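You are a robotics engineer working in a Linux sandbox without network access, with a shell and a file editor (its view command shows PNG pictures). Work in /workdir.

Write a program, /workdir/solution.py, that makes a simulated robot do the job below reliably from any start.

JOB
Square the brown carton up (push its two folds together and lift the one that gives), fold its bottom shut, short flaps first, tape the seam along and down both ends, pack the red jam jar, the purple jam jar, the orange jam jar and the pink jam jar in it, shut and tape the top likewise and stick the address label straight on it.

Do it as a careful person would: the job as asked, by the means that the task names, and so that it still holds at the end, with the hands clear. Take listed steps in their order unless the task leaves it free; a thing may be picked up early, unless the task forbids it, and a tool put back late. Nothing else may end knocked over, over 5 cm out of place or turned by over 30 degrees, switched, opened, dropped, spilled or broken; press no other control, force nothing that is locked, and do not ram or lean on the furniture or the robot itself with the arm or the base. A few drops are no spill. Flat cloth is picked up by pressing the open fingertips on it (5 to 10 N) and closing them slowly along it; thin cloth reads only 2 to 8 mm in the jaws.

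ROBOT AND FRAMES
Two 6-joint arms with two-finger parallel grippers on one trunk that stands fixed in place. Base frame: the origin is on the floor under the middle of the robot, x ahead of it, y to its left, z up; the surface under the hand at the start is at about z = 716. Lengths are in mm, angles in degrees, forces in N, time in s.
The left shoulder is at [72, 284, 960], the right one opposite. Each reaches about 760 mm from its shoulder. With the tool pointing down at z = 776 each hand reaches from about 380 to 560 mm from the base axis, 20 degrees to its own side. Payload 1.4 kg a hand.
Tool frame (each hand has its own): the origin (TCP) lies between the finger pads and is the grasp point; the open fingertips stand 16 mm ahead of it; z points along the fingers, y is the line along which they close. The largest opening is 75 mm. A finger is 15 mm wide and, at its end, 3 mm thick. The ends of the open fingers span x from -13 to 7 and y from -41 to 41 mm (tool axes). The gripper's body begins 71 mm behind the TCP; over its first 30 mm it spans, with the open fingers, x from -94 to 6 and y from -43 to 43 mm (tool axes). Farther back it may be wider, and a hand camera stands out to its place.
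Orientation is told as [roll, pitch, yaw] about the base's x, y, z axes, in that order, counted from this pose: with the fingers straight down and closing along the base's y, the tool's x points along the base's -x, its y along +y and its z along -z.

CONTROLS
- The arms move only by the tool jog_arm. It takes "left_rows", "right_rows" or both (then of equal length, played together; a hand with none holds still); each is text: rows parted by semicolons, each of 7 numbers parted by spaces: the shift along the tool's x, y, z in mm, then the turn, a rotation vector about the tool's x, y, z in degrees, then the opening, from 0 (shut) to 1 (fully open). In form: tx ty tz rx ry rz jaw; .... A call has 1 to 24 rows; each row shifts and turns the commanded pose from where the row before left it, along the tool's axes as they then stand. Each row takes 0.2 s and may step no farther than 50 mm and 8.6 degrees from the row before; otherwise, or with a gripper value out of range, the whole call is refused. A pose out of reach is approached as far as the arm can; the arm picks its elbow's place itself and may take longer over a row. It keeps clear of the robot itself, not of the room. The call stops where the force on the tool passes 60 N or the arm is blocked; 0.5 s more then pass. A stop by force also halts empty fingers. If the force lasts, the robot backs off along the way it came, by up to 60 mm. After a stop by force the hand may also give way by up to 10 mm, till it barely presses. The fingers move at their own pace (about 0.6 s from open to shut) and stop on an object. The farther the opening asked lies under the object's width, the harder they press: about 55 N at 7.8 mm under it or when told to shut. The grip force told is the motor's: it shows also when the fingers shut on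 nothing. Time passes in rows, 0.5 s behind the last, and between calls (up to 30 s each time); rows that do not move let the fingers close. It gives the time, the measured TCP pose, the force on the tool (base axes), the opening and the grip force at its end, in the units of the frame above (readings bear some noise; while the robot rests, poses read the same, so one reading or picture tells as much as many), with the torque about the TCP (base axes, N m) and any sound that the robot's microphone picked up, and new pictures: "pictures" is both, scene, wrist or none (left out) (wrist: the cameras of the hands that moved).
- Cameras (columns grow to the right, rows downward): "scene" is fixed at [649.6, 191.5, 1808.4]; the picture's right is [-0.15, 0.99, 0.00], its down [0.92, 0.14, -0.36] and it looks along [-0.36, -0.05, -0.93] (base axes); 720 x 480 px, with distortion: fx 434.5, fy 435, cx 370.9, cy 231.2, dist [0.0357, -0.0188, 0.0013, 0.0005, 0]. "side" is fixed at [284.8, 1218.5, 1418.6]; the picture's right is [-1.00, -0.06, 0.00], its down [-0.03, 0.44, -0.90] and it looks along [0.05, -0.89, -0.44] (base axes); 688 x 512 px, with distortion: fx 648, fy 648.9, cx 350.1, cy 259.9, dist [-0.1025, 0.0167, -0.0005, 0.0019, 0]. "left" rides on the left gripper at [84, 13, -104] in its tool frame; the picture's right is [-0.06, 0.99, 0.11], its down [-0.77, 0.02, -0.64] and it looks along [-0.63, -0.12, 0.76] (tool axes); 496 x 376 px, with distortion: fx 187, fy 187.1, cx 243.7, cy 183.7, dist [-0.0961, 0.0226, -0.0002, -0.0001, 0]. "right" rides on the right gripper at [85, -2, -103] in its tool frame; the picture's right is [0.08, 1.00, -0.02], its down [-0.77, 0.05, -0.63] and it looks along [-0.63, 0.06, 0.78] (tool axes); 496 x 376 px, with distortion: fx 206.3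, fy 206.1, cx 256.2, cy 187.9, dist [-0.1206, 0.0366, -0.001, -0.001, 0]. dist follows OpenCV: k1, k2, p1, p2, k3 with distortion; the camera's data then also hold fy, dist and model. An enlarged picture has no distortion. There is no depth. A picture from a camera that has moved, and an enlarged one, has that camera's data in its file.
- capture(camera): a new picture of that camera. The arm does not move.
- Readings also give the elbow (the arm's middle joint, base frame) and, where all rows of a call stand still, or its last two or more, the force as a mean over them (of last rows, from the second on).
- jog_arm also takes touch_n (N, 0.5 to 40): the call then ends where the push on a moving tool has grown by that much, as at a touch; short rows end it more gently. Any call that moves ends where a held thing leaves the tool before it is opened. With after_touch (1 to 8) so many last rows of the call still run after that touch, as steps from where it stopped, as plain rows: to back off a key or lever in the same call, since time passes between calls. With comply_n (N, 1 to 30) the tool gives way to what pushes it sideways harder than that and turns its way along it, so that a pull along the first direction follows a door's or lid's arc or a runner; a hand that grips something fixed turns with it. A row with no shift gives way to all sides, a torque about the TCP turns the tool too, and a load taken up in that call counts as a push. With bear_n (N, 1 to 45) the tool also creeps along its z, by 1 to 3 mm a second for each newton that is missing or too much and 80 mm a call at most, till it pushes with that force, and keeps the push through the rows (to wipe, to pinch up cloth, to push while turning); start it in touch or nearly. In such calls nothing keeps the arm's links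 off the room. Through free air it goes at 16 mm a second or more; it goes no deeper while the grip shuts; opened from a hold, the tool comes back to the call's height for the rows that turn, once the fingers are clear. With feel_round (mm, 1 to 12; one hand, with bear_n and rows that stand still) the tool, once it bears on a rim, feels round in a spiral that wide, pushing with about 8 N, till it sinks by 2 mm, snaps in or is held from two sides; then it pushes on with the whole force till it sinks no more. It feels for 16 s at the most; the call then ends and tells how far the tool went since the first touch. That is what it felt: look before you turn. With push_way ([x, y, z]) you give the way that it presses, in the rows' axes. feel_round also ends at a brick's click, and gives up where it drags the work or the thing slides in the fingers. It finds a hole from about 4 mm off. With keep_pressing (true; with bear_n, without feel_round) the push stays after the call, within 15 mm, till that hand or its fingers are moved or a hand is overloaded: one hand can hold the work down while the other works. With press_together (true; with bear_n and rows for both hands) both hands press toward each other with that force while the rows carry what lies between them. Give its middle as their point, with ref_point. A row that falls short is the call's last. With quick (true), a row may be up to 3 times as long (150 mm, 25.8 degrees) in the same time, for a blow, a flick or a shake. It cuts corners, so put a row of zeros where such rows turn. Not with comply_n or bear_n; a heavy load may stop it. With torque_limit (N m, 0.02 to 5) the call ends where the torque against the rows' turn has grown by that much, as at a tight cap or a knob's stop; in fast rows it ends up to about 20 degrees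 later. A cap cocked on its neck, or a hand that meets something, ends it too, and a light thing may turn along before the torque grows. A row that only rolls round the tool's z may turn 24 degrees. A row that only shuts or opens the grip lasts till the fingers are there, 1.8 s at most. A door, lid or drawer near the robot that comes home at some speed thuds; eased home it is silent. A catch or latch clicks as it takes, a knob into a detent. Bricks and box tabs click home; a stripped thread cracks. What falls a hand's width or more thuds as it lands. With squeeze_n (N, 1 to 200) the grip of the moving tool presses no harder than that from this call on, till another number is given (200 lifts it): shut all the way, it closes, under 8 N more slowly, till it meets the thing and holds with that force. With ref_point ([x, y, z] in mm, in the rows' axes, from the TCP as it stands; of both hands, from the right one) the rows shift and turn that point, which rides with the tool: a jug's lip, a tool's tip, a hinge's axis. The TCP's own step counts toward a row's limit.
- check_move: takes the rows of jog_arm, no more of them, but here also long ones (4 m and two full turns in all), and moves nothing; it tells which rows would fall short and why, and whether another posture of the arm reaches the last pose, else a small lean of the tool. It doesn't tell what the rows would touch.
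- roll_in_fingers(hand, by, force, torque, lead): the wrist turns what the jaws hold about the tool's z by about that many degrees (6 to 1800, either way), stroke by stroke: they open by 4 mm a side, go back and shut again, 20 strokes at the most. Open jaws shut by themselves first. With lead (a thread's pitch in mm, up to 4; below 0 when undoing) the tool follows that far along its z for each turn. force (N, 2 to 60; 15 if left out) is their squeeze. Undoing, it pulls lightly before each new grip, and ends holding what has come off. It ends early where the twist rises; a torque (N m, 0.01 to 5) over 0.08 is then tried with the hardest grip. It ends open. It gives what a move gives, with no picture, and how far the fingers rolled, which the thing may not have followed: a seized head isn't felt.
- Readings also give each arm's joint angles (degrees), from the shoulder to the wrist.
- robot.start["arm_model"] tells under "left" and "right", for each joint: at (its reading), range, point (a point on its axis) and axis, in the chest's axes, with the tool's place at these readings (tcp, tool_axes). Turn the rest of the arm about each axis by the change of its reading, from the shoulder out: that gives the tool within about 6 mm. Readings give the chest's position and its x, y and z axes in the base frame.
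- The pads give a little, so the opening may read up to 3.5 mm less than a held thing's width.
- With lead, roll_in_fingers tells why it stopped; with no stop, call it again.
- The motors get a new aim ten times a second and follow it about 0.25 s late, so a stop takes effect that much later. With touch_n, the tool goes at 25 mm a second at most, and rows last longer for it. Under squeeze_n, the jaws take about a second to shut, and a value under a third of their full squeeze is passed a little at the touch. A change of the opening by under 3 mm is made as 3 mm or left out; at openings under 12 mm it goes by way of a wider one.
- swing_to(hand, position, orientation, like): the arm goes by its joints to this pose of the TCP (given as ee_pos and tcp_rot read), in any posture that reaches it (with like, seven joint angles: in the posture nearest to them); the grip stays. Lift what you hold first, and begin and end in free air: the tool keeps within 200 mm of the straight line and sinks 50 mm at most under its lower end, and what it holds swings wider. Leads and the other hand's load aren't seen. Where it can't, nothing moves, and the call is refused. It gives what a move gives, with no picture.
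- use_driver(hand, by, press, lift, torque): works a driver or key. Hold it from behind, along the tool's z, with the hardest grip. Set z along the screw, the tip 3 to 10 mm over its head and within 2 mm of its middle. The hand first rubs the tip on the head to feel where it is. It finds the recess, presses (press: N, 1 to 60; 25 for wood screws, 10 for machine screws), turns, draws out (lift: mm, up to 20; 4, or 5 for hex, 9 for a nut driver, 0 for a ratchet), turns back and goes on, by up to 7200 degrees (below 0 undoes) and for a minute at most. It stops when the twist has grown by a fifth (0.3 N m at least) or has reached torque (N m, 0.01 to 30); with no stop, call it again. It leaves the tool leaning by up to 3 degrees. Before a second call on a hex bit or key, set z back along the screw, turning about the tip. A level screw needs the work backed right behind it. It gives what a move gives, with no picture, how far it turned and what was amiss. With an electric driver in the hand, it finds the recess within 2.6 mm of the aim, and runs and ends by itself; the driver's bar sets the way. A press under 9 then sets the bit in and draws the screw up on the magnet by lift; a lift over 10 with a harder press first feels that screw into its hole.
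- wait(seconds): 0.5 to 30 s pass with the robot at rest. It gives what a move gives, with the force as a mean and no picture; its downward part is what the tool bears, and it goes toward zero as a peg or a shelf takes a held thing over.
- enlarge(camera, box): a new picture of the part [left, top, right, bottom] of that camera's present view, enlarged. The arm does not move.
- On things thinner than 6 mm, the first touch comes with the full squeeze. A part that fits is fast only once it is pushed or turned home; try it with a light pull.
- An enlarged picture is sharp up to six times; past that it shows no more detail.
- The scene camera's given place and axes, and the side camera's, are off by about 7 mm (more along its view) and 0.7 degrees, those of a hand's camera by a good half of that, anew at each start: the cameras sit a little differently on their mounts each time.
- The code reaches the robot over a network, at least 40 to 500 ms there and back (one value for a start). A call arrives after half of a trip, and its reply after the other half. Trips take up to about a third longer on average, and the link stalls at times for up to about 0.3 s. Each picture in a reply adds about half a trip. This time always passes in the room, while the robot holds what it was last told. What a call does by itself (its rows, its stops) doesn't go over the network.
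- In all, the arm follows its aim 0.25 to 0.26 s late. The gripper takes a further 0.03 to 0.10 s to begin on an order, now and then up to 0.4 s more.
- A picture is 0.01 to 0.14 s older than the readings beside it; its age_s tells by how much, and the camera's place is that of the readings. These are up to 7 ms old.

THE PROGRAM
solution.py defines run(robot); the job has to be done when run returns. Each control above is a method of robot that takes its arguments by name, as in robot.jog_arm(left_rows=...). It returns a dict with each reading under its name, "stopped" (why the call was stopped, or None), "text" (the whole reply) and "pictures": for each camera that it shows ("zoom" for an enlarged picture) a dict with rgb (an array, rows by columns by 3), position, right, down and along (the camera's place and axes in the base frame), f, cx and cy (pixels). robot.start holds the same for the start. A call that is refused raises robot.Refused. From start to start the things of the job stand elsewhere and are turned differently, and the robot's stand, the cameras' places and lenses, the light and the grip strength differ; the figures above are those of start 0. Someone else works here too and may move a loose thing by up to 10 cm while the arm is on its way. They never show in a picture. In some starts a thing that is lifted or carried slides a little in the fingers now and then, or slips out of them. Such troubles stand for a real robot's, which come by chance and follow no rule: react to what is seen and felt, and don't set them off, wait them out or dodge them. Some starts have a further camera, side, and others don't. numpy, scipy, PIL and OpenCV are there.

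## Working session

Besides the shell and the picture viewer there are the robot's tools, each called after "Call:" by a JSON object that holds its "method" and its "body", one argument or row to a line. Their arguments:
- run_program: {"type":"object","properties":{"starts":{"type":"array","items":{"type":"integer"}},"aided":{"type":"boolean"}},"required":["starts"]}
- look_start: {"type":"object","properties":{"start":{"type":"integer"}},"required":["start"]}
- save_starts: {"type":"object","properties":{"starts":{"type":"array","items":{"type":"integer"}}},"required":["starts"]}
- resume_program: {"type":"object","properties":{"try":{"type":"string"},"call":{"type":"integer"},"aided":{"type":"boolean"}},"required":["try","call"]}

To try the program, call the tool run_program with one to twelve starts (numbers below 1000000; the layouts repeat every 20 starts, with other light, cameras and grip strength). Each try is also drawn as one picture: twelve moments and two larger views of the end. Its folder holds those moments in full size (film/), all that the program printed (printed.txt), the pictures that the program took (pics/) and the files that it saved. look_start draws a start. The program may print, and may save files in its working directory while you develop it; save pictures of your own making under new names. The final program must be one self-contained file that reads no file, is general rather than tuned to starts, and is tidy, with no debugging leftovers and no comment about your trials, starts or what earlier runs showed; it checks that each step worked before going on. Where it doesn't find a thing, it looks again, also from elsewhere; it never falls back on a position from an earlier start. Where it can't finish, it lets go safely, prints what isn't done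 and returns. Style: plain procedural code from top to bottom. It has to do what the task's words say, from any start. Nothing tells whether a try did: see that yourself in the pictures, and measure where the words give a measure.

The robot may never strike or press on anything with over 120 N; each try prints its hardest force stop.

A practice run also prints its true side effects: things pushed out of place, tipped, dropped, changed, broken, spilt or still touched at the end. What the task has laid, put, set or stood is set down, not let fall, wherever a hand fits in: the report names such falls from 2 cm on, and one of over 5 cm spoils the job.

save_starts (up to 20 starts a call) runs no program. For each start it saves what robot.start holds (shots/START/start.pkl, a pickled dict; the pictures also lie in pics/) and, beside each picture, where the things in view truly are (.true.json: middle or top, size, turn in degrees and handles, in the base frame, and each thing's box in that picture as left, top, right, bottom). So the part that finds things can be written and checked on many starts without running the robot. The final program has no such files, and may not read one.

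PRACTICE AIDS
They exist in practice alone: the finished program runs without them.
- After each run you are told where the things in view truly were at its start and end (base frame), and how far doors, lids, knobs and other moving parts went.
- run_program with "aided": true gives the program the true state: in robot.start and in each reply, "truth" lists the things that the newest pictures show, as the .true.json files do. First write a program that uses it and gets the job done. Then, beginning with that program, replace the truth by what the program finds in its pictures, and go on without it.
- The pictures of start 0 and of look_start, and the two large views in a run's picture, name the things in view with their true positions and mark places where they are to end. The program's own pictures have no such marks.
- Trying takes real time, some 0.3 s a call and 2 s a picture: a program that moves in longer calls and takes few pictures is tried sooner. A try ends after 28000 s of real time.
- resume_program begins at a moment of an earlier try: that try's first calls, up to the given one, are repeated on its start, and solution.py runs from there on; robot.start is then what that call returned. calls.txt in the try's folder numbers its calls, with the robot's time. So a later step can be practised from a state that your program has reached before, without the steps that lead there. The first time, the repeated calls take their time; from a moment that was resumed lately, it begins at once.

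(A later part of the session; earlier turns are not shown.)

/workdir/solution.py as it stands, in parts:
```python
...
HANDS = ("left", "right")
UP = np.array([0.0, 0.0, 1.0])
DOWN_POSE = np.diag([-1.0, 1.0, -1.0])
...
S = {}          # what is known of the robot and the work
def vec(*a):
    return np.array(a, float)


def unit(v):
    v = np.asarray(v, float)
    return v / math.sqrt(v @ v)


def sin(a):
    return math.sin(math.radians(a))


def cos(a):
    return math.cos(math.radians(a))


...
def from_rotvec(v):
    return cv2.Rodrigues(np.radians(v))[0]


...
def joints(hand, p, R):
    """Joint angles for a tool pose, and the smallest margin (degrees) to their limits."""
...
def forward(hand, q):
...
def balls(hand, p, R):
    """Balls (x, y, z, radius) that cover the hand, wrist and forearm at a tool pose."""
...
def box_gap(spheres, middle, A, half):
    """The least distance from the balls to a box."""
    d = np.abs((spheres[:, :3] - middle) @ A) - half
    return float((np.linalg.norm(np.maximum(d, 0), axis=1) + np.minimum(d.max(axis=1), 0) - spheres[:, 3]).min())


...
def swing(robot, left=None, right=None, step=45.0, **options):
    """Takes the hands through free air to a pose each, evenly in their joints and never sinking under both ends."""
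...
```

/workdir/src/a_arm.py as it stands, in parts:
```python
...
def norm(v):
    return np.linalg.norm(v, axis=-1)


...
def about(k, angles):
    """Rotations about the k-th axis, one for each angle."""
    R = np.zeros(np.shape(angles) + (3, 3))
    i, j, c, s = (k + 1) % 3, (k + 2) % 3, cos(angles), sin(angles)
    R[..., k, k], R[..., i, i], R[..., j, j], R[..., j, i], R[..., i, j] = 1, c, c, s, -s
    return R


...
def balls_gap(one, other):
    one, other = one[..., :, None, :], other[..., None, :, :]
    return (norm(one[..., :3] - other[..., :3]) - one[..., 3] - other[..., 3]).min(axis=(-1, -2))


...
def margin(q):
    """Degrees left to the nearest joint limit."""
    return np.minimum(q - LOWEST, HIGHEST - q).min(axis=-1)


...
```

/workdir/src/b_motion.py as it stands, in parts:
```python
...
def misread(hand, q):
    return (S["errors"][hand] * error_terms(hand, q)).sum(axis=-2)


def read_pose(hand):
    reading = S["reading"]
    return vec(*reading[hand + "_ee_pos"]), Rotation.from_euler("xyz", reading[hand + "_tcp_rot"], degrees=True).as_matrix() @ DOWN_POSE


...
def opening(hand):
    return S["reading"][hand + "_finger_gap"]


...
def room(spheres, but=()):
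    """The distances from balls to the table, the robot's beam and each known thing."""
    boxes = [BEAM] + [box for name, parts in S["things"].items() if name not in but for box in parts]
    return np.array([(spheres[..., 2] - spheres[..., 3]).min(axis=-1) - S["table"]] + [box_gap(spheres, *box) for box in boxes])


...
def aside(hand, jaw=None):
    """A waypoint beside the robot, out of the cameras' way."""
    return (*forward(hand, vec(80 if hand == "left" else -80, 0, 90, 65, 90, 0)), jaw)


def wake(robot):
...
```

```bash
cd /workdir && cat > src/c_vision.py <<'E'


# ---------------------------------------------------------------- pictures

def look(robot, camera, around=None, reach=250.0):
    """A picture with all that is needed to measure in it; the scene camera can enlarge the part around a point."""
    if around is None:
        picture = robot.capture(camera=camera)["pictures"][camera]
    else:
        whole = S["scene"]
        pixels = project(whole, around + reach * np.vstack([np.eye(3), -np.eye(3)]) @ whole["axes"].T)
        box = np.clip([pixels.min(axis=0), pixels.max(axis=0)], 0, whole["rgb"].shape[1::-1])
        picture = robot.enlarge(camera=camera, box=[int(edge) for edge in box.ravel()])["pictures"]["zoom"]
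    view = {"camera": camera, "rgb": picture["rgb"], "middle": vec(picture["cx"], picture["cy"]),
            "focal": vec(picture["f"], picture.get("fy", picture["f"])), "dist": vec(*picture.get("dist", np.zeros(5))),
            "told": (vec(*picture["position"]), np.column_stack([picture[key] for key in ("right", "down", "along")])),
            "arms": {hand: (joints(hand, *read_pose(hand)), opening(hand) / 75) for hand in HANDS}}
    keep_view(view)  #DEV
    return develop(view)


def camera_pose(view):
    """Where a camera truly was, by what is known of the joints' and the mounts' errors."""
    camera, (eye, A) = view["camera"], view["told"]
    eye, A = eye + A @ S["mount"][camera][:3], A @ from_rotvec(S["mount"][camera][3:])
    if camera in HANDS:
        q = view["arms"][camera][0]
        (told, true), (T, R) = forward(camera, np.array([q, q + misread(camera, q)]))
        eye, A = true + R @ T.T @ (eye - told), R @ T.T @ A
    return eye, A


def develop(view):
    """Adds the camera's true pose, the arms, and the colours as they differ from the table's."""
    view["eye"], view["axes"] = camera_pose(view)
    spheres = np.vstack([balls(hand, q + misread(hand, q), jaw) for hand, (q, jaw) in view["arms"].items()])
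    view["balls"] = spheres[norm(spheres[:, :3] - view["eye"]) > spheres[:, 3] + 30]
    light = np.log(cv2.GaussianBlur(view["rgb"].astype(np.float32), (0, 0), 0.8) + 4)
    hues = np.dstack([light[..., 0] - light[..., 1], light[..., 1] - light[..., 2], light.mean(axis=2)])
    view["tint"] = S["tint"].get(view["camera"])
    if view["tint"] is None:
        seen = sample(hues, project(view, table_grid(np.arange(280, 620, 8), np.arange(-400, 500, 8))))
        seen = seen[np.isfinite(seen[..., 0])]
        green = seen[:, 0] - seen[:, 1] / 3
        view["tint"] = np.median(seen[np.abs(green - np.percentile(green, 15)) < 0.04], axis=0)
    view["hues"] = hues - view["tint"]
    return view


def table_grid(xs, ys, height=0.0):
    return np.stack(np.meshgrid(xs, ys, [S["table"] + height], indexing="ij"), axis=-1)[:, :, 0]


def project(view, points):
    """The pixels of points; not a number for those behind the camera or far to its side."""
    d = (points - view["eye"]) @ view["axes"]
    depth = np.where(d[..., 2] > 0.38 * norm(d), d[..., 2], np.nan)
    x, y, (k1, k2, p1, p2, k3) = d[..., 0] / depth, d[..., 1] / depth, view["dist"]
    r = x * x + y * y
    g = 1 + r * (k1 + r * (k2 + r * k3))
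    bent = np.stack([x * g + 2 * p1 * x * y + p2 * (r + 2 * x * x), y * g + p1 * (r + 2 * y * y) + 2 * p2 * x * y], axis=-1)
    return view["middle"] + view["focal"] * bent


def sample(image, pixels):
    """An image's values at a grid of pixels; not a number outside it."""
    pixels = np.nan_to_num(pixels, nan=-9).astype(np.float32)
    return cv2.remap(image.astype(np.float32, copy=False), pixels[..., 0], pixels[..., 1], cv2.INTER_LINEAR, borderValue=(np.nan,) * 3)


def hidden(view, points, spare=3.0):
    """Which points an arm hides."""
    rays, middles = points - view["eye"], view["balls"][:, :3] - view["eye"]
    along = unit(rays) @ middles.T
    nearest = np.clip(along, 0, norm(rays)[..., None])
    return (norm(middles) ** 2 - 2 * along * nearest + nearest ** 2 < (view["balls"][:, 3] + spare) ** 2).any(axis=-1)


def in_sight(view, points):
    pixels = project(view, points)
    return ((pixels > 4) & (pixels < vec(*view["rgb"].shape[1::-1]) - 5)).all(axis=-1) & ~hidden(view, points)


# Each colour test is above zero for its colour.

def brown(hues):
    return np.minimum(hues[..., 0] / 0.35, (hues[..., 0] + hues[..., 1]) / 0.58) - 0.5


def green(hues):
    return np.minimum(0.085 - np.abs(hues[..., 0] - hues[..., 1] / 3), 0.3 - np.abs(hues[..., 1])) * 6


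def red(hues):
    return np.minimum(hues[..., 0] - 0.55, hues[..., 0] - hues[..., 1] - 0.48)


def white(hues):
    return np.minimum(hues[..., 2] - 0.22, 0.3 - np.abs(hues[..., 0] + hues[..., 1]))


# ---------------------------------------------------------------- finding things

CELL = 4.0
MAP_X, MAP_Y = np.arange(60, 900, CELL), np.arange(-720, 760, CELL)


def from_above(view, colour, height=0.0):
    """A map of the table as if all in view lay at one height: 1 for the colour, -1 for others, 0 where it isn't seen."""
    points = table_grid(MAP_X, MAP_Y, height)
    return (np.nan_to_num(np.clip(8 * colour(sample(view["hues"], project(view, points))), -1, 1)) * ~hidden(view, points)).astype(np.float32)


def stamp(shape, yaw, reach):
    """A shape, given as a function of its own x and y, drawn on the map's cells."""
    x, y = np.mgrid[-reach:reach + 1:CELL, -reach:reach + 1:CELL]
    return shape(x * cos(yaw) + y * sin(yaw), y * cos(yaw) - x * sin(yaw)).astype(np.float32)


def oblong(x, y, length, width):
    return 1.0 * ((np.abs(x) < length / 2) & (np.abs(y) < width / 2))


def best_match(seen, shape, yaws, reach):
    """How well a shape of signed weights fits a map at best (1 is perfect), and its x, y and yaw there."""
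    found = []
    for yaw in yaws:
        weights = stamp(shape, yaw, reach)
        _, score, _, (j, i) = cv2.minMaxLoc(cv2.filter2D(seen, -1, weights / np.abs(weights).sum(), borderType=cv2.BORDER_CONSTANT))
        found.append((score, MAP_X[i], MAP_Y[j], yaw))
    score, *place = max(found)
    return score, vec(*place)


def pierced(view, points, slabs):
    """Which rays from the camera through the points meet a slab."""
    middles, A, halves = slabs
    start = np.einsum("sj,sjk->sk", view["eye"] - middles, A)
    way = np.einsum("nj,sjk->nsk", points - view["eye"], A) + 1e-9
    one, two = (-halves - start) / way, (halves - start) / way
    return (np.maximum(np.minimum(one, two).max(axis=2), 0) < np.maximum(one, two).min(axis=2)).any(axis=1)


def on_slabs(slabs, which, local):
    return slabs[0][which] + np.einsum("njk,nk->nj", slabs[1][which], local)


def outline_marks(view, image, slabs, reach):
    """Points on the slabs' outline, each with the nearest edge of the image across it: slab, place on it, normal, pixel."""
    rim = [(k, *(side * np.eye(3)[1 - run]), *np.eye(3)[run], t)
           for k, half in enumerate(slabs[2]) for run in (0, 1) for side in (1, -1)
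           for t in np.linspace(4 - half[run], half[run] - 4, int(half[run] / 4))]
    rim = np.array(rim)
    which, out, run = rim[:, 0].astype(int), rim[:, 1:4], rim[:, 4:7]
    local = out * slabs[2][which] + run * rim[:, 7:]
    across = unit(np.cross(np.einsum("nj,njk->nk", on_slabs(slabs, which, local) - view["eye"], slabs[1][which]), run))
    across *= np.sign((across * out).sum(axis=1))[:, None]
    local[:, 2] = np.sign(across[:, 2]) * slabs[2][which, 2]
    points, beside = on_slabs(slabs, which, local), on_slabs(slabs, which, local + across / 4)
    keep = in_sight(view, points) & ~pierced(view, beside, slabs) & ~pierced(view, on_slabs(slabs, which, local + 5 * across), slabs)
    which, local, run, points, beside = which[keep], local[keep], run[keep], points[keep], beside[keep]
    if not keep.any():
        return which, local, np.zeros((0, 2)), np.zeros((0, 2))
    pixels = project(view, points)
    normal = unit(project(view, on_slabs(slabs, which, local + run)) - pixels)[:, ::-1] * (1, -1)
    normal *= 4 * ((project(view, beside) - pixels) * normal).sum(axis=1)[:, None]
    steps = np.linspace(-reach, reach, 41)
    values = sample(image, pixels[:, None] + steps[:, None] * normal[:, None])
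    before, after = values[:, :-1], values[:, 1:]
    edges = np.where((before > 0) & (after <= 0), steps[:-1] + before / (before - after + 1e-9) * reach / 20, np.inf)
    edge = edges[np.arange(len(edges)), np.abs(edges).argmin(axis=1)]
    return which, local, normal, pixels + np.where(np.isfinite(edge), edge, np.nan)[:, None] * normal


def misfit(view, slabs, marks):
    """How many millimetres each mark lies outside its edge."""
    which, local, normal, pixels = marks
    return ((project(view, on_slabs(slabs, which, local)) - pixels) * normal).sum(axis=1) / (normal ** 2).sum(axis=1)


def fit(views, colour, model, guess, doubt, reaches):
    """Fits the numbers of a model of slabs to the outline of a colour. Gives them, their covariance and the share of the outline found."""
    images, free = [colour(view["hues"]) for view in views], np.flatnonzero(doubt)
    numbers = guess.astype(float)
    for reach in reaches:
        marks = [outline_marks(view, image, model(numbers), reach) for view, image in zip(views, images)]

        def misses(trial):
            slabs = model(trial)
            return np.concatenate([misfit(view, slabs, found) for view, found in zip(views, marks)])

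        miss = misses(numbers)
        slopes = np.column_stack([misses(numbers + 0.1 * np.eye(len(guess))[k]) - miss for k in free]) / 0.1
        seen = np.isfinite(slopes).all(axis=1)
        miss, slopes, change = miss[seen], slopes[seen], np.zeros(len(free))
        for width in (reach, reach / 2, reach / 3, reach / 4, reach / 4):
            weighted = slopes.T / (1 + ((miss + slopes @ change) / width) ** 2) ** 2 / (2 + reach)
            cover = np.linalg.inv(weighted @ slopes + np.diag(1 / doubt[free] ** 2))
            change = -cover @ (weighted @ miss + (numbers - guess)[free] / doubt[free] ** 2)
        numbers[free] += change
    draw_fit(views, model(numbers), marks)  #DEV
    return numbers, cover, (np.abs(miss + slopes @ change) < 2.5).sum() / max(len(seen), 12)


# ---------------------------------------------------------------- the carton

# The carton's numbers: the middle of its front wall, its turn (yaw, tip, roll), the angle between its walls,
# and the angles of the bottom flaps and the top flaps on the front, right, back and left wall.
PLACE, YAW, TIP, ROLL, SKEW, BOTTOM, TOP = slice(0, 3), 3, 4, 5, 6, slice(7, 11), slice(11, 15)
CARD = 3.5
HALF_LONG, HALF_SHORT, HALF_HIGH, FLAP = 101.75, 76.75, 48.2, 76.2


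def carton_axes(numbers):
    return about(2, numbers[YAW]) @ about(0, numbers[TIP]) @ about(1, numbers[ROLL])


def carton_slabs(numbers):
    """The four walls and eight flaps as middles, axes and half sizes."""
    skew = numbers[SKEW]
    rise, long, short = vec(cos(skew), 0, sin(skew)), 100 + sin(skew) * CARD / 2, 75 + sin(skew) * CARD / 2
    layer = UP * CARD * max(cos(skew), 0) ** 2
    middles = np.array([0 * X, long * X + short * rise, 2 * short * rise + layer, short * rise - long * X + layer])
    A = about(1, -vec(0, skew, 180, 180 + skew))
    widths, hinges = vec(100, 75, 100, 75), HALF_HIGH - vec(0, 3.8, 0, 3.8)
    slabs = [(middles, A, np.column_stack([widths, hinges, np.full(4, CARD / 2)]))]
    for end, angles in ((-1, numbers[BOTTOM]), (1, numbers[TOP])):
        F = A @ about(0, end * angles)
        slabs.append((middles + end * (hinges[:, None] * Y + FLAP / 2 * F[..., 1]), F,
                      np.column_stack([widths - 1, np.full(4, FLAP / 2), np.full(4, CARD / 2)])))
    middles, A, halves = map(np.concatenate, zip(*slabs))
    return numbers[PLACE] + middles @ carton_axes(numbers).T, carton_axes(numbers) @ A, halves


def find_flat_carton(view):
    """The numbers of the flat carton in a picture of the whole table, or None."""
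    score, (x, y, yaw) = best_match(from_above(view, brown), lambda x, y: 3 * oblong(x, y, 350, 249) - 2 * oblong(x, y, 382, 281),
                                    np.arange(-150, -30, 3), 240)
    if score < 0.5:
        return None
    guess = np.r_[x - 75 * cos(yaw), y - 75 * sin(yaw), S["table"] + CARD / 2, yaw, np.zeros(11)]
    return fit([view], brown, carton_slabs, guess, np.r_[20, 20, 0, 5, np.zeros(11)], (16, 10))[0]
E
cat > dev/devlib2.py <<'E'

import pickle, os, json, time, zlib
from PIL import Image
DEV = {"n": 0, "t0": time.time(), "draw": False, "keep": True, "k": 0, "truth": []}
np.set_printoptions(precision=1, suppress=True, linewidth=200)


def log(*a):
    with open("log.txt", "a") as fh:
        print("[%d]" % DEV["n"], *a, file=fh)


class Counting:
    def __init__(self, robot):
        self._r = robot
        self.start = robot.start
        self.Refused = robot.Refused

    def __getattr__(self, name):
        f = getattr(self._r, name)

        def g(**k):
            r = f(**k)
            DEV["n"] += 1
            if "truth" in r:
                DEV["truth"] = r["truth"]
            for line in r["text"].split("\n"):
                if name in ("jog_arm", "wait") and not line.startswith(("left_", "right_", "clock", "chest", "left joints", "right joints", "stops so")):
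                    log("   >>", line[:200])
            return r
        return g


def save_state():
    os.makedirs("state", exist_ok=True)
    s = dict(S)
    s["reading"] = {k: v for k, v in S["reading"].items() if k not in ("pictures", "truth")}
    if "scene" in s:
        s["scene"] = {k: v for k, v in s["scene"].items() if k != "hues"}
        s["scene"]["rgb"] = s["scene"]["rgb"][:, :, :0]
    pickle.dump(s, open("state/%d.pkl" % DEV["n"], "wb"))


def after_call(reply):
    with open("moves.pkl", "ab") as fh:
        pickle.dump((DEV["n"], reply["clock"], {h: (joints(h, *S["sent"][h]), joints(h, *read_pose(h)), S["aim"][h], S["lead"][h], DEV["tracks"].get(h)) for h in HANDS}, DEV["truth"]), fh)
    save_state()


def begin(robot, resume=None):
    robot = Counting(robot)
    if resume:
        n = max(k for k in (int(f[:-4]) for f in os.listdir("/workdir/runs/%s/state" % resume[0])) if k <= resume[1])
        S.update(pickle.load(open("/workdir/runs/%s/state/%d.pkl" % (resume[0], n), "rb")))
        DEV["n"] = resume[1]
    DEV["truth"] = robot.start.get("truth", [])
    return robot


def keep_view(view):
    view["n"] = DEV["n"]
    if DEV["keep"]:
        os.makedirs("views", exist_ok=True)
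        v = dict(view, rgb=cv2.imencode(".jpg", view["rgb"], [cv2.IMWRITE_JPEG_QUALITY, 97, cv2.IMWRITE_JPEG_SAMPLING_FACTOR, cv2.IMWRITE_JPEG_SAMPLING_FACTOR_444])[1], truth=DEV["truth"])
        pickle.dump(v, open("views/%03d_%s.pkl" % (DEV["n"], view["camera"]), "wb"))


def load_view(path):
    v = pickle.load(open(path, "rb"))
    v["rgb"] = cv2.imdecode(v["rgb"], 1)
    return develop(v)


def draw_fit(views, slabs, marks):
    if not DEV["draw"]:
        return
    os.makedirs("my", exist_ok=True)
    for view, (which, local, normal, pixels) in zip(views, marks):
        im = view["rgb"].copy()
        for m, A, h in zip(*slabs):
            ring = np.vstack([np.linspace(a, b, 8) for a, b in (((1, 1, 0), (1, -1, 0)), ((1, -1, 0), (-1, -1, 0)), ((-1, -1, 0), (-1, 1, 0)), ((-1, 1, 0), (1, 1, 0)))])
            uv = project(view, m + (ring * h) @ A.T)
            if np.isfinite(uv).all():
                cv2.polylines(im, [(uv * 8).astype(np.int32)], False, (255, 255, 255), 1, cv2.LINE_AA, 3)
        for p, e in zip(pixels, misfit(view, slabs, (which, local, normal, pixels))):
            if np.isfinite(p).all():
                cv2.circle(im, tuple(int(round(x)) for x in p), 2, (0, 255, 0) if abs(e) < 2.5 else (255, 0, 255), -1)
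        Image.fromarray(im).save("my/%03d_%s.jpg" % (view["n"], view["camera"]), quality=85)


def check_tracks(tracks):
    DEV["tracks"] = {h: t[:, :6].astype(np.float32) for h, t in tracks.items()}
    B = {h: balls(h, tracks[h][:, 6:12], tracks[h][-1, 12]) if h in tracks else balls(h, S["aim"][h][:6], S["aim"][h][6]) for h in HANDS}
    for h, t in tracks.items():
        m = margin(t[1:, :6])
        if m.min() <= 0:
            log("   !! LIMIT", h, m.argmin(), "/", len(t), t[1 + m.argmin(), 6:12])
        g = box_gap(B[h], *BEAM)
        if g.min() < 5:
            log("   !! BEAM", h, g.argmin(), "/", len(t), round(g.min()))
    g = balls_gap(B["left"], B["right"])
    if g.min() < 5:
        log("   !! ARMS", g.argmin(), "/", len(g), round(g.min()))


def truth(name):
    for t in DEV["truth"]:
        if t["name"] == name:
            return t


def fm(v, d=0):
    return "(" + ",".join("%.*f" % (d, x + 0.0) for x in v) + ")"
E
cat > src/d_survey.py <<'E'


# ---------------------------------------------------------------- getting to know the arms

def survey_postures(hand, view, count=10):
    """Postures far apart from each other, on the hand's own side, from which its camera sees the flat carton."""
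    side = 1 if hand == "left" else -1
    q = np.random.default_rng(1).uniform((-60, -15, 40, -78, 25, -112), (60, 85, 165, 78, 155, 112), (30000, 6))
    spheres = balls(hand, q)
    q = q[(room(spheres).min(axis=0) > 40) & ((side * spheres[..., 1] - spheres[..., 3]).min(axis=1) > 45)]
    p, R = forward(hand, view["arms"][hand][0])
    eye, A = R.T @ (view["eye"] - p), R.T @ view["axes"]
    angles = np.arange(0, 360, 15)
    rim = np.column_stack([75 + np.clip(250 * cos(angles), -180, 180), np.clip(180 * sin(angles), -130, 130), 0 * angles])
    rim = S["carton"][PLACE] + rim @ carton_axes(S["carton"]).T
    sights = []
    for p, R, spheres in zip(*forward(hand, q), balls(hand, q)):
        trial = dict(view, eye=p + R @ eye, axes=R @ A, balls=spheres[:16])
        sights.append(in_sight(trial, rim).mean() - max(0, 0.5 - unit(trial["eye"] - rim.mean(axis=0))[2]) * 3)
    q = q[np.array(sights) >= min(0.7, np.sort(sights)[-60])]
    scaled, chosen = q / vec(25, 25, 30, 40, 35, 70), [0]
    for _ in range(count):
        chosen.append(norm(scaled[:, None] - scaled[chosen]).min(axis=1).argmax())
    return sorted(q[chosen[1:]], key=lambda one: one[5])
E
cat > dev/e20.py <<'E'
def run(robot):
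    robot=begin(robot); wake(robot)
    S["things"]["all"]=[(vec(500,0,700),np.eye(3),vec(500,900,130)),(vec(900,0,700),np.eye(3),vec(320,900,320)),(vec(300,-900,700),np.eye(3),vec(600,440,200))]
    swing(robot,aside('left',0),aside('right',0))
    S['scene']=look(robot,'scene')
    S['carton']=find_flat_carton(S['scene'])
    look(robot,'scene',S['carton'][PLACE]-Y*70,280)
    look(robot,'scene',vec(430,380,750),280)
    look(robot,'scene',vec(410,-340,750),280)
    plan=[survey_postures(h,look(robot,h),14) for h in HANDS]
    for pair in zip(*plan):
        swing(robot,*[(*forward(h,q),0) for h,q in zip(HANDS,pair)])
        for h in HANDS: look(robot,h)
    print('real',time.time()-DEV['t0'],time.strftime('%X'))
E
cat > mk <<'E'
#!/bin/bash
cd /workdir; cat src/[a-y]_*.py dev/devlib2.py "$@" > solution.py; python3 -m py_compile solution.py
E
cat > dev/off.py <<'E'
import glob,sys,os
for _f in sorted(glob.glob('/workdir/src/[a-y]_*.py'))+['/workdir/dev/devlib2.py']: exec(compile(open(_f).read(),_f,'exec'))
os.makedirs('/tmp/w',exist_ok=True); os.chdir('/tmp/w'); os.system('rm -rf /tmp/w/my /tmp/w/log.txt /tmp/w/moves.pkl')
class Fake:
    Refused=Exception
    def __init__(s,n):
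        s.start=pickle.load(open('/workdir/shots/%d/start.pkl'%n,'rb')); s.r=dict(s.start); S['reading']=s.r; s.p={h:read_pose(h) for h in HANDS}
    def capture(s,camera):
        pic=dict(s.start['pictures'][camera])
        if camera in HANDS:
            k=S['reading']; S['reading']=s.start; p0,R0=read_pose(camera); S['reading']=k; p,R=s.p[camera]; D=R@R0.T
            pic['position']=p+D@(pic['position']-p0)
            for k in ('right','down','along'): pic[k]=D@pic[k]
        return dict(s.r,pictures={camera:pic})
    def enlarge(s,camera,box): return dict(s.r,pictures={'zoom':s.start['pictures'][camera]})
    def wait(s,seconds): s.r['clock']+=seconds; return dict(s.r)
    def jog_arm(s,**k):
        for h in HANDS:
            if h+'_rows' not in k: continue
            rows=np.array([r.split() for r in k[h+'_rows'].split(';')],float); assert len(rows)<=24 and norm(rows[:,:3]).max()<=50 and norm(rows[:,3:6]).max()<=8.6,rows
            p,R=s.p[h]
            for r in rows: p,R=p+R@r[:3],R@from_rotvec(r[3:6])
            s.p[h]=p,R; s.r[h+'_ee_pos']=list(p); s.r[h+'_tcp_rot']=list(Rotation.from_matrix(R@DOWN_POSE).as_euler('xyz',degrees=True)); s.r[h+'_finger_gap']=75*r[6]
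        s.r['clock']+=len(rows)*.2+.8; s.r['text']='clock'
        return dict(s.r)
E
cat > dev/t1.py <<'E'
exec(open('/workdir/dev/off.py').read())
exec(open('/workdir/dev/e20.py').read())
DEV['keep']=False
for s in range(20):
    DEV['t0']=time.time()
    try: run(Fake(s)); print(s,S['carton'][:4],S['reading']['clock'])
    except Trouble as e: print(s,e)
os.system('cat log.txt')
E
python3 dev/t1.py | paste - -
```

```text
Traceback (most recent call last):
  File "/workdir/dev/t1.py", line 6, in <module>
    try: run(Fake(s)); print(s,S['carton'][:4],S['reading']['clock'])
         ~~~^^^^^^^^^
  File "<string>", line 10, in run
  File "/workdir/src/c_vision.py", line 19, in look
    return develop(view)
  File "/workdir/src/c_vision.py", line 45, in develop
    view["tint"] = np.median(seen[np.abs(green - np.percentile(green, 15)) < 0.04], axis=0)
                                                 ~~~~~~~~~~~~~^^^^^^^^^^^
IndexError: index -1 is out of bounds for axis 0 with size 0
```

```bash
cd /workdir && python3 - <<'E'
s=open('src/c_vision.py').read()
old=s[s.index('    view["tint"] = S["tint"].get'):s.index('    view["hues"] = hues')]
new='''    view["tint"] = S["tint"].get(view["camera"], vec(-0.07, 0.2, 4.6))
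    seen = sample(hues, project(view, table_grid(np.arange(280, 620, 8), np.arange(-400, 500, 8))))
    seen = seen[np.abs(seen - view["tint"]) @ vec(1, 0.3, 0.1) < (0.1 if view["camera"] in S["tint"] else 0.3)]
    if len(seen) > 300:
        cool = seen[:, 0] - seen[:, 1] / 3
        view["tint"] = np.median(seen[np.abs(cool - np.percentile(cool, 25)) < 0.04], axis=0)
'''
open('src/c_vision.py','w').write(s.replace(old,new))
E
python3 dev/t1.py 2>&1| paste - -
```

```text
cat: log.txt: No such file or directory	real 2.554351806640625 05:54:59
0 [ 366.5   46.8  719.8 -120.7] 55.6	real 2.6305062770843506 05:55:02
1 [463.6 -88.6 719.8 -96.6] 64.80000000000001	real 2.576155662536621 05:55:04
2 [ 500.7  115.7  719.8 -115. ] 52.99999999999999	real 2.695141315460205 05:55:07
3 [ 797.  -210.   719.8  -92.4] 63.8	real 2.72104549407959 05:55:10
4 [334.5  29.7 719.8 -89. ] 53.4	real 2.656590461730957 05:55:13
5 [460.8 174.8 719.8 -98.1] 56.399999999999984	real 2.7212743759155273 05:55:15
6 [401.5  51.5 719.8 -77.4] 60.6	real 2.7031302452087402 05:55:18
7 [ 438.5  -50.3  719.8 -115.1] 55.8	real 2.7538886070251465 05:55:21
8 [501.3  71.  719.8 -91.8] 59.599999999999994	real 2.692106008529663 05:55:23
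9 [445.5 101.5 719.8 -81.4] 55.60000000000001	real 2.63816499710083 05:55:26
10 [361.5 177.4 719.8 -87.9] 48.4	real 2.6364781856536865 05:55:29
11 [353.8  14.7 719.8 -92.8] 50.599999999999994	real 2.6809163093566895 05:55:31
12 [460.1 -95.  719.8 -86.3] 57.2	real 2.663652181625366 05:55:34
13 [347.2  94.  719.8 -98.8] 55.60000000000001	real 2.791308641433716 05:55:37
14 [451.6 -11.6 719.8 -75.9] 55.79999999999999	real 2.790630578994751 05:55:40
15 [518.5  64.3 719.8 -69.2] 59.6	real 2.6677377223968506 05:55:42
16 [428.6   1.7 719.8 -98.1] 55.20000000000001	real 2.646883249282837 05:55:45
17 [422.3 -35.4 719.8 -88.5] 56.199999999999996	real 2.668930768966675 05:55:48
18 [ 432.6  106.6  719.8 -111.5] 56.60000000000001	real 2.709752082824707 05:55:50
19 [438.  169.7 719.8 -85.2] 54.199999999999996	
```

```bash
cd /workdir && python3 - <<'E'
s=open('src/c_vision.py').read()
s=s.replace('''def green(hues):''','''def card(hues):
    return np.minimum(brown(hues), 0.65 - hues[..., 1])


def green(hues):''').replace("best_match(from_above(view, brown), lambda x, y: 3","best_match(from_above(view, card), lambda x, y: 3")
open('src/c_vision.py','w').write(s)
E
./mk dev/e20.py
```

```text
(no output)
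```

Call:
{"method": "run_program", "body": {
  "starts": [0,1,2,3,4,8],
  "aided": true
}}

```text
start 0: the program ran to its end; ended at 75 s after 49 calls; force stops 0; side effects: none; picture: runs/058_start0/film.png
truly, at the start (base frame, mm): brown carton middle [369.0, 43.0, 718.0], turned -121.0 degrees; jam jar middle [200.0, -473.0, 756.0], turned 165.0 degrees; brown carton inside top [333.0, 65.0, 794.0], turned -121.0 degrees; jam jar middle [276.0, -470.0, 756.0], turned 31.0 degrees; jam jar middle [204.0, -359.0, 756.0], turned -46.0 degrees; jam jar middle [297.0, -369.0, 756.0], turned 140.0 degrees; address label middle [305.0, 418.0, 791.0], turned -88.0 degrees; brown carton back bottom flap middle [218.0, -41.0, 727.0], turned to 0.0 degrees (shut 90.0, open 0.0); brown carton back wall middle [292.0, -85.0, 727.0], turned to 178.0 degrees (shut 90.0, open 0.0); brown carton right bottom flap middle [208.0, -64.0, 720.0], turned to -0.0 degrees (shut 90.0, open 0.0); brown carton right wall middle [279.0, -107.0, 720.0], turned to 2.0 degrees (shut 90.0, open 0.0); brown carton front bottom flap middle [295.0, 88.0, 718.0], turned to 0.0 degrees (shut 90.0, open 0.0); brown carton left bottom flap middle [311.0, 107.0, 724.0], turned to 0.0 degrees (shut 90.0, open 0.0); brown carton left wall middle [382.0, 65.0, 724.0], turned to 2.0 degrees (shut 90.0, open 0.0); brown carton back top flap middle [366.0, -130.0, 727.0], turned to 0.0 degrees (shut 90.0, open 0.0); brown carton right top flap middle [350.0, -149.0, 720.0], turned to -0.0 degrees (shut 90.0, open 0.0)
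truly, at the end (base frame, mm): brown carton middle [369.0, 43.0, 718.0], turned -121.0 degrees; jam jar middle [200.0, -473.0, 756.0], turned 165.0 degrees; brown carton inside top [333.0, 65.0, 794.0], turned -121.0 degrees; jam jar middle [276.0, -470.0, 756.0], turned 31.0 degrees; jam jar middle [204.0, -359.0, 756.0], turned -46.0 degrees; jam jar middle [297.0, -369.0, 756.0], turned 140.0 degrees; address label middle [305.0, 418.0, 791.0], turned -88.0 degrees; brown carton back wall middle [292.0, -85.0, 727.0], turned to 178.0 degrees (shut 90.0, open 0.0); brown carton back top flap middle [366.0, -130.0, 727.0], turned to 0.0 degrees (shut 90.0, open 0.0); brown carton back bottom flap middle [218.0, -41.0, 727.0], turned to 0.0 degrees (shut 90.0, open 0.0); brown carton right bottom flap middle [208.0, -64.0, 720.0], turned to -0.0 degrees (shut 90.0, open 0.0); brown carton left wall middle [382.0, 65.0, 724.0], turned to 2.0 degrees (shut 90.0, open 0.0); brown carton front top flap middle [443.0, -1.0, 718.0], turned to 0.0 degrees (shut 90.0, open 0.0); brown carton front bottom flap middle [295.0, 88.0, 718.0], turned to 0.0 degrees (shut 90.0, open 0.0); brown carton left top flap middle [453.0, 22.0, 724.0], turned to 0.0 degrees (shut 90.0, open 0.0); brown carton left bottom flap middle [311.0, 107.0, 724.0], turned to 0.0 degrees (shut 90.0, open 0.0)
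truly, parts that move: brown carton back bottom flap turns from 90 (shut) to 0 (open) degrees: 0 at the start, 0 to 0 on the way, 0 at the end; brown carton back wall turns from 90 (shut) to 0 (open) degrees: 178 at the start, 178 to 178 on the way, 178 at the end; brown carton right bottom flap turns from 90 (shut) to 0 (open) degrees: -0 at the start, -0 to -0 on the way, -0 at the end; brown carton right wall turns from 90 (shut) to 0 (open) degrees: 2 at the start, 2 to 2 on the way, 2 at the end; brown carton front bottom flap turns from 90 (shut) to 0 (open) degrees: 0 at the start, 0 to 0 on the way, 0 at the end; brown carton left bottom flap turns from 90 (shut) to 0 (open) degrees: 0 at the start, 0 to 0 on the way, 0 at the end; brown carton left wall turns from 90 (shut) to 0 (open) degrees: 2 at the start, 2 to 2 on the way, 2 at the end; brown carton back top flap turns from 90 (shut) to 0 (open) degrees: 0 at the start, 0 to 0 on the way, 0 at the end
real 115.79242205619812 05:59:45

start 1: the program ran to its end; ended at 74 s after 50 calls; force stops 0; side effects: none; picture: runs/058_start1/film.png
truly, at the start (base frame, mm): brown carton middle [471.0, -79.0, 725.0], turned -97.0 degrees; jam jar middle [461.0, -507.0, 761.0], turned -11.0 degrees; brown carton inside top [430.0, -74.0, 802.0], turned -97.0 degrees; jam jar middle [385.0, -395.0, 761.0], turned -39.0 degrees; jam jar middle [359.0, -484.0, 761.0], turned 137.0 degrees; jam jar middle [467.0, -445.0, 761.0], turned 53.0 degrees; address label middle [544.0, 339.0, 799.0], turned -69.0 degrees; brown carton right bottom flap middle [369.0, -243.0, 728.0], turned to -0.0 degrees (shut 90.0, open 0.0); brown carton back bottom flap middle [368.0, -218.0, 734.0],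 turned to 0.0 degrees (shut 90.0, open 0.0); brown carton right wall middle [451.0, -253.0, 728.0], turned to 2.0 degrees (shut 90.0, open 0.0); brown carton back wall middle [454.0, -228.0, 734.0], turned to 178.0 degrees (shut 90.0, open 0.0); jar tray middle [420.0, -450.0, 730.0], turned -25.0 degrees; brown carton right top flap middle [532.0, -263.0, 728.0], turned to -0.0 degrees (shut 90.0, open 0.0); brown carton back top flap middle [539.0, -238.0, 734.0], turned to 0.0 degrees (shut 90.0, open 0.0); label feeder middle [568.0, 348.0, 761.0], turned -69.0 degrees; red tape gun middle [478.0, 178.0, 753.0], turned -3.0 degrees
truly, at the end (base frame, mm): jam jar middle [461.0, -507.0, 761.0], turned -11.0 degrees; brown carton inside top [430.0, -74.0, 802.0], turned -97.0 degrees; jam jar middle [385.0, -395.0, 761.0], turned -39.0 degrees; jam jar middle [359.0, -484.0, 761.0], turned 137.0 degrees; jam jar middle [467.0, -445.0, 761.0], turned 53.0 degrees; address label middle [544.0, 339.0, 799.0], turned -69.0 degrees; brown carton front bottom flap middle [386.0, -69.0, 725.0], turned to 0.0 degrees (shut 90.0, open 0.0); brown carton left bottom flap middle [392.0, -44.0, 732.0], turned to 0.0 degrees (shut 90.0, open 0.0); brown carton back bottom flap middle [368.0, -218.0, 734.0], turned to 0.0 degrees (shut 90.0, open 0.0); brown carton left wall middle [474.0, -54.0, 732.0], turned to 2.0 degrees (shut 90.0, open 0.0); brown carton back wall middle [454.0, -228.0, 734.0], turned to 178.0 degrees (shut 90.0, open 0.0); brown carton right bottom flap middle [369.0, -243.0, 728.0], turned to -0.0 degrees (shut 90.0, open 0.0); brown carton right wall middle [451.0, -253.0, 728.0], turned to 2.0 degrees (shut 90.0, open 0.0); brown carton left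 top flap middle [556.0, -64.0, 732.0], turned to 0.0 degrees (shut 90.0, open 0.0); brown carton front top flap middle [557.0, -89.0, 725.0], turned to 0.0 degrees (shut 90.0, open 0.0); brown carton back top flap middle [539.0, -238.0, 734.0], turned to 0.0 degrees (shut 90.0, open 0.0)
truly, parts that move: brown carton right bottom flap turns from 90 (shut) to 0 (open) degrees: -0 at the start, -0 to -0 on the way, -0 at the end; brown carton back bottom flap turns from 90 (shut) to 0 (open) degrees: 0 at the start, 0 to 0 on the way, 0 at the end; brown carton right wall turns from 90 (shut) to 0 (open) degrees: 2 at the start, 2 to 2 on the way, 2 at the end; brown carton back wall turns from 90 (shut) to 0 (open) degrees: 178 at the start, 178 to 178 on the way, 178 at the end; brown carton right top flap turns from 90 (shut) to 0 (open) degrees: -0 at the start, -0 to -0 on the way, -0 at the end; brown carton back top flap turns from 90 (shut) to 0 (open) degrees: 0 at the start, 0 to 0 on the way, 0 at the end; soap bar drawer slides from 0 (shut) to 270 (open) mm: 0 at the start, 0 to 0 on the way, 0 at the end; brown carton front bottom flap turns from 90 (shut) to 0 (open) degrees: 0 at the start, 0 to 0 on the way, 0 at the end
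real 116.02747321128845 05:59:47

start 2: the program ran to its end; ended at 83 s after 49 calls; force stops 0; side effects: none; picture: runs/058_start2/film.png
truly, at the start (base frame, mm): jam jar middle [361.0, -297.0, 760.0], turned 146.0 degrees; brown carton inside top [461.0, 131.0, 797.0], turned -116.0 degrees; jam jar middle [409.0, -232.0, 760.0], turned 15.0 degrees; jam jar middle [455.0, -356.0, 760.0], turned -19.0 degrees; jam jar middle [480.0, -281.0, 760.0], turned 119.0 degrees; address label middle [549.0, 507.0, 793.0], turned -115.0 degrees; hand towel middle [296.0, -746.0, 879.0], its own corners [[135.0, -967.0, 879.0], [434.0, -975.0, 879.0], [450.0, -533.0, 879.0], [151.0, -525.0, 879.0]], 100% lying open; soap bar drawer middle [329.0, -684.0, 774.0], slid to 0.0 (shut 0.0, open 270.0); jar tray middle [424.0, -307.0, 724.0], turned 54.0 degrees; label feeder middle [572.0, 495.0, 756.0], turned -115.0 degrees; red tape gun middle [530.0, 320.0, 747.0], turned 0.0 degrees; brown carton left bottom flap middle [436.0, 171.0, 727.0], turned to 0.0 degrees (shut 90.0, open 0.0); brown carton front bottom flap middle [422.0, 150.0, 720.0], turned to 0.0 degrees (shut 90.0, open 0.0)
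truly, at the end (base frame, mm): jam jar middle [361.0, -297.0, 760.0], turned 146.0 degrees; brown carton inside top [461.0, 131.0, 797.0], turned -116.0 degrees; jam jar middle [409.0, -232.0, 760.0], turned 15.0 degrees; jam jar middle [455.0, -356.0, 760.0], turned -19.0 degrees; jam jar middle [480.0, -281.0, 760.0], turned 119.0 degrees; address label middle [549.0, 507.0, 793.0], turned -115.0 degrees
truly, parts that move: soap bar drawer slides from 0 (shut) to 270 (open) mm: 0 at the start, 0 to 0 on the way, 0 at the end; brown carton left bottom flap turns from 90 (shut) to 0 (open) degrees: 0 at the start, 0 to 0 on the way, 0 at the end; brown carton front bottom flap turns from 90 (shut) to 0 (open) degrees: 0 at the start, 0 to 0 on the way, 0 at the end; brown carton left wall turns from 90 (shut) to 0 (open) degrees: 2 at the start, 2 to 2 on the way, 2 at the end; brown carton left top flap turns from 90 (shut) to 0 (open) degrees: 0 at the start, 0 to 0 on the way, 0 at the end; brown carton back bottom flap turns from 90 (shut) to 0 (open) degrees: 0 at the start, 0 to 0 on the way, 0 at the end; brown carton right bottom flap turns from 90 (shut) to 0 (open) degrees: -0 at the start, -0 to -0 on the way, -0 at the end; brown carton back wall turns from 90 (shut) to 0 (open) degrees: 178 at the start, 178 to 178 on the way, 178 at the end
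real 129.90868830680847 05:59:05

start 3: the program ran to its end; ended at 61 s after 49 calls; force stops 0; side effects: none; picture: runs/058_start3/film.png
truly, at the start (base frame, mm): jam jar middle [354.0, -365.0, 765.0], turned 19.0 degrees; brown carton inside top [303.0, 29.0, 805.0], turned -114.0 degrees; jam jar middle [258.0, -346.0, 765.0], turned 100.0 degrees; jam jar middle [233.0, -450.0, 765.0], turned -85.0 degrees; jam jar middle [310.0, -451.0, 765.0], turned -69.0 degrees; address label middle [369.0, 367.0, 802.0], turned -103.0 degrees; brown carton left bottom flap middle [276.0, 69.0, 735.0], turned to 0.0 degrees (shut 90.0, open 0.0); brown carton front bottom flap middle [263.0, 47.0, 728.0], turned to 0.0 degrees (shut 90.0, open 0.0); brown carton left wall middle [352.0, 36.0, 735.0], turned to 2.0 degrees (shut 90.0, open 0.0); brown carton back bottom flap middle [203.0, -90.0, 737.0], turned to 0.0 degrees (shut 90.0, open 0.0); brown carton back wall middle [282.0, -125.0, 737.0], turned to 178.0 degrees (shut 90.0, open 0.0); brown carton right bottom flap middle [196.0, -115.0, 731.0], turned to -0.0 degrees (shut 90.0, open 0.0); brown carton right wall middle [272.0, -148.0, 731.0], turned to 2.0 degrees (shut 90.0, open 0.0); brown carton left top flap middle [427.0, 3.0, 735.0], turned to 0.0 degrees (shut 90.0, open 0.0); brown carton front top flap middle [421.0, -22.0, 728.0], turned to 0.0 degrees (shut 90.0, open 0.0); brown carton back top flap middle [361.0, -159.0, 737.0], turned to 0.0 degrees (shut 90.0, open 0.0)
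truly, at the end (base frame, mm): brown carton middle [342.0, 13.0, 728.0], turned -114.0 degrees; jam jar middle [354.0, -365.0, 765.0], turned 19.0 degrees; brown carton inside top [303.0, 29.0, 805.0], turned -114.0 degrees; jam jar middle [258.0, -346.0, 765.0], turned 100.0 degrees; jam jar middle [233.0, -450.0, 765.0], turned -85.0 degrees; jam jar middle [310.0, -451.0, 765.0], turned -69.0 degrees; address label middle [369.0, 367.0, 802.0], turned -103.0 degrees; red tape gun middle [347.0, 216.0, 755.0], turned -2.0 degrees; label feeder middle [394.0, 362.0, 764.0], turned -103.0 degrees; brown carton left bottom flap middle [276.0, 69.0, 735.0], turned to 0.0 degrees (shut 90.0, open 0.0); brown carton left wall middle [352.0, 36.0, 735.0], turned to 2.0 degrees (shut 90.0, open 0.0); brown carton front bottom flap middle [263.0, 47.0, 728.0], turned to 0.0 degrees (shut 90.0, open 0.0); brown carton left top flap middle [427.0, 3.0, 735.0], turned to 0.0 degrees (shut 90.0, open 0.0); brown carton back top flap middle [361.0, -159.0, 737.0], turned to 0.0 degrees (shut 90.0, open 0.0); brown carton front top flap middle [421.0, -22.0, 728.0], turned to 0.0 degrees (shut 90.0, open 0.0); brown carton back wall middle [282.0, -125.0, 737.0], turned to 178.0 degrees (shut 90.0, open 0.0)
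truly, parts that move: brown carton left bottom flap turns from 90 (shut) to 0 (open) degrees: 0 at the start, 0 to 0 on the way, 0 at the end; brown carton front bottom flap turns from 90 (shut) to 0 (open) degrees: 0 at the start, 0 to 0 on the way, 0 at the end; brown carton left wall turns from 90 (shut) to 0 (open) degrees: 2 at the start, 2 to 2 on the way, 2 at the end; brown carton back bottom flap turns from 90 (shut) to 0 (open) degrees: 0 at the start, 0 to 0 on the way, 0 at the end; brown carton back wall turns from 90 (shut) to 0 (open) degrees: 178 at the start, 178 to 178 on the way, 178 at the end; brown carton right bottom flap turns from 90 (shut) to 0 (open) degrees: -0 at the start, -0 to -0 on the way, -0 at the end; brown carton right wall turns from 90 (shut) to 0 (open) degrees: 2 at the start, 2 to 2 on the way, 2 at the end; brown carton left top flap turns from 90 (shut) to 0 (open) degrees: 0 at the start, 0 to 0 on the way, 0 at the end
real 114.02897834777832 05:58:41

start 4: the program ran to its end; ended at 57 s after 49 calls; force stops 0; side effects: none; picture: runs/058_start4/film.png
truly, at the start (base frame, mm): brown carton middle [321.0, 45.0, 730.0], turned -89.0 degrees; jam jar middle [297.0, -417.0, 769.0], turned 116.0 degrees; brown carton inside top [279.0, 45.0, 807.0], turned -89.0 degrees; jam jar middle [307.0, -343.0, 769.0], turned 126.0 degrees; jam jar middle [227.0, -348.0, 769.0], turned 51.0 degrees; jam jar middle [229.0, -415.0, 769.0], turned 14.0 degrees; address label middle [430.0, 412.0, 804.0], turned -97.0 degrees; label feeder middle [456.0, 409.0, 766.0], turned -97.0 degrees; red tape gun middle [370.0, 246.0, 757.0], turned 3.0 degrees; jar tray middle [275.0, -385.0, 734.0], turned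 174.0 degrees; brown carton right bottom flap middle [241.0, -130.0, 733.0], turned to -0.0 degrees (shut 90.0, open 0.0); brown carton back wall middle [323.0, -104.0, 739.0], turned to 178.0 degrees (shut 90.0, open 0.0); brown carton back bottom flap middle [236.0, -105.0, 739.0], turned to 0.0 degrees (shut 90.0, open 0.0); brown carton back top flap middle [409.0, -104.0, 739.0], turned to 0.0 degrees (shut 90.0, open 0.0); brown carton left wall middle [321.0, 71.0, 737.0], turned to 2.0 degrees (shut 90.0, open 0.0); brown carton left bottom flap middle [239.0, 70.0, 737.0], turned to 0.0 degrees (shut 90.0, open 0.0)
truly, at the end (base frame, mm): brown carton middle [321.0, 45.0, 730.0], turned -89.0 degrees; jam jar middle [297.0, -417.0, 769.0], turned 116.0 degrees; brown carton inside top [279.0, 45.0, 807.0], turned -89.0 degrees; jam jar middle [307.0, -343.0, 769.0], turned 126.0 degrees; jam jar middle [227.0, -348.0, 769.0], turned 51.0 degrees; jam jar middle [229.0, -415.0, 769.0], turned 14.0 degrees; address label middle [430.0, 412.0, 804.0], turned -97.0 degrees; brown carton back bottom flap middle [236.0, -105.0, 739.0], turned to 0.0 degrees (shut 90.0, open 0.0); brown carton back wall middle [323.0, -104.0, 739.0], turned to 178.0 degrees (shut 90.0, open 0.0); brown carton back top flap middle [409.0, -104.0, 739.0], turned to 0.0 degrees (shut 90.0, open 0.0); jar tray middle [275.0, -385.0, 734.0], turned 174.0 degrees; brown carton front bottom flap middle [235.0, 45.0, 730.0], turned to 0.0 degrees (shut 90.0, open 0.0); brown carton left bottom flap middle [239.0, 70.0, 737.0], turned to 0.0 degrees (shut 90.0, open 0.0); brown carton left wall middle [321.0, 71.0, 737.0], turned to 2.0 degrees (shut 90.0, open 0.0); brown carton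 front top flap middle [408.0, 46.0, 730.0], turned to 0.0 degrees (shut 90.0, open 0.0); brown carton left top flap middle [403.0, 71.0, 737.0], turned to 0.0 degrees (shut 90.0, open 0.0)
truly, parts that move: brown carton right bottom flap turns from 90 (shut) to 0 (open) degrees: -0 at the start, -0 to -0 on the way, -0 at the end; brown carton back wall turns from 90 (shut) to 0 (open) degrees: 178 at the start, 178 to 178 on the way, 178 at the end; brown carton back bottom flap turns from 90 (shut) to 0 (open) degrees: 0 at the start, 0 to 0 on the way, 0 at the end; brown carton back top flap turns from 90 (shut) to 0 (open) degrees: 0 at the start, 0 to 0 on the way, 0 at the end; brown carton left wall turns from 90 (shut) to 0 (open) degrees: 2 at the start, 2 to 2 on the way, 2 at the end; brown carton left bottom flap turns from 90 (shut) to 0 (open) degrees: 0 at the start, 0 to 0 on the way, 0 at the end; soap bar drawer slides from 0 (shut) to 270 (open) mm: 0 at the start, 0 to 0 on the way, 0 at the end; brown carton left top flap turns from 90 (shut) to 0 (open) degrees: 0 at the start, 0 to 0 on the way, 0 at the end
real 105.4075939655304 05:58:33

start 8: the program ran to its end; ended at 69 s after 50 calls; force stops 0; side effects: none; picture: runs/058_start8/film.png
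truly, at the start (base frame, mm): brown carton middle [490.0, 56.0, 728.0], turned -92.0 degrees; jam jar middle [404.0, -410.0, 764.0], turned 81.0 degrees; brown carton inside top [448.0, 58.0, 805.0], turned -92.0 degrees; jam jar middle [425.0, -314.0, 764.0], turned 14.0 degrees; jam jar middle [522.0, -363.0, 764.0], turned -23.0 degrees; jam jar middle [469.0, -422.0, 764.0], turned -18.0 degrees; address label middle [417.0, 453.0, 802.0], turned -76.0 degrees; hand towel middle [326.0, -770.0, 887.0], its own corners [[190.0, -1007.0, 887.0], [488.0, -983.0, 887.0], [457.0, -541.0, 887.0], [159.0, -565.0, 887.0]], 100% lying open; soap bar drawer middle [352.0, -704.0, 782.0], slid to 0.0 (shut 0.0, open 270.0); label feeder middle [442.0, 459.0, 764.0], turned -76.0 degrees; red tape gun middle [457.0, 305.0, 755.0], turned -5.0 degrees; jar tray middle [469.0, -369.0, 733.0], turned -112.0 degrees; brown carton left bottom flap middle [408.0, 84.0, 735.0], turned to 0.0 degrees (shut 90.0, open 0.0)
truly, at the end (base frame, mm): jam jar middle [404.0, -410.0, 764.0], turned 81.0 degrees; brown carton inside top [448.0, 58.0, 805.0], turned -92.0 degrees; jam jar middle [425.0, -314.0, 764.0], turned 14.0 degrees; jam jar middle [522.0, -363.0, 764.0], turned -23.0 degrees; jam jar middle [469.0, -422.0, 764.0], turned -18.0 degrees; address label middle [417.0, 453.0, 802.0], turned -76.0 degrees; brown carton right bottom flap middle [401.0, -116.0, 731.0], turned to -0.0 degrees (shut 90.0, open 0.0); brown carton back bottom flap middle [398.0, -91.0, 737.0], turned to 0.0 degrees (shut 90.0, open 0.0); brown carton right wall middle [484.0, -119.0, 731.0], turned to 2.0 degrees (shut 90.0, open 0.0); brown carton back wall middle [485.0, -94.0, 737.0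], turned to 178.0 degrees (shut 90.0, open 0.0); jar tray middle [469.0, -369.0, 733.0], turned -112.0 degrees; brown carton right top flap middle [566.0, -122.0, 731.0], turned to -0.0 degrees (shut 90.0, open 0.0); brown carton back top flap middle [571.0, -97.0, 737.0], turned to 0.0 degrees (shut 90.0, open 0.0); brown carton front bottom flap middle [404.0, 59.0, 728.0], turned to 0.0 degrees (shut 90.0, open 0.0); brown carton left bottom flap middle [408.0, 84.0, 735.0], turned to 0.0 degrees (shut 90.0, open 0.0); brown carton left wall middle [491.0, 81.0, 735.0], turned to 2.0 degrees (shut 90.0, open 0.0)
truly, parts that move: soap bar drawer slides from 0 (shut) to 270 (open) mm: 0 at the start, 0 to 0 on the way, 0 at the end; brown carton left bottom flap turns from 90 (shut) to 0 (open) degrees: 0 at the start, 0 to 0 on the way, 0 at the end; brown carton left wall turns from 90 (shut) to 0 (open) degrees: 2 at the start, 2 to 2 on the way, 2 at the end; brown carton left top flap turns from 90 (shut) to 0 (open) degrees: 0 at the start, 0 to 0 on the way, 0 at the end; brown carton front bottom flap turns from 90 (shut) to 0 (open) degrees: 0 at the start, 0 to 0 on the way, 0 at the end; brown carton front top flap turns from 90 (shut) to 0 (open) degrees: 0 at the start, 0 to 0 on the way, 0 at the end; brown carton back bottom flap turns from 90 (shut) to 0 (open) degrees: 0 at the start, 0 to 0 on the way, 0 at the end; brown carton right bottom flap turns from 90 (shut) to 0 (open) degrees: -0 at the start, -0 to -0 on the way, -0 at the end
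real 116.71617865562439 05:58:43
```

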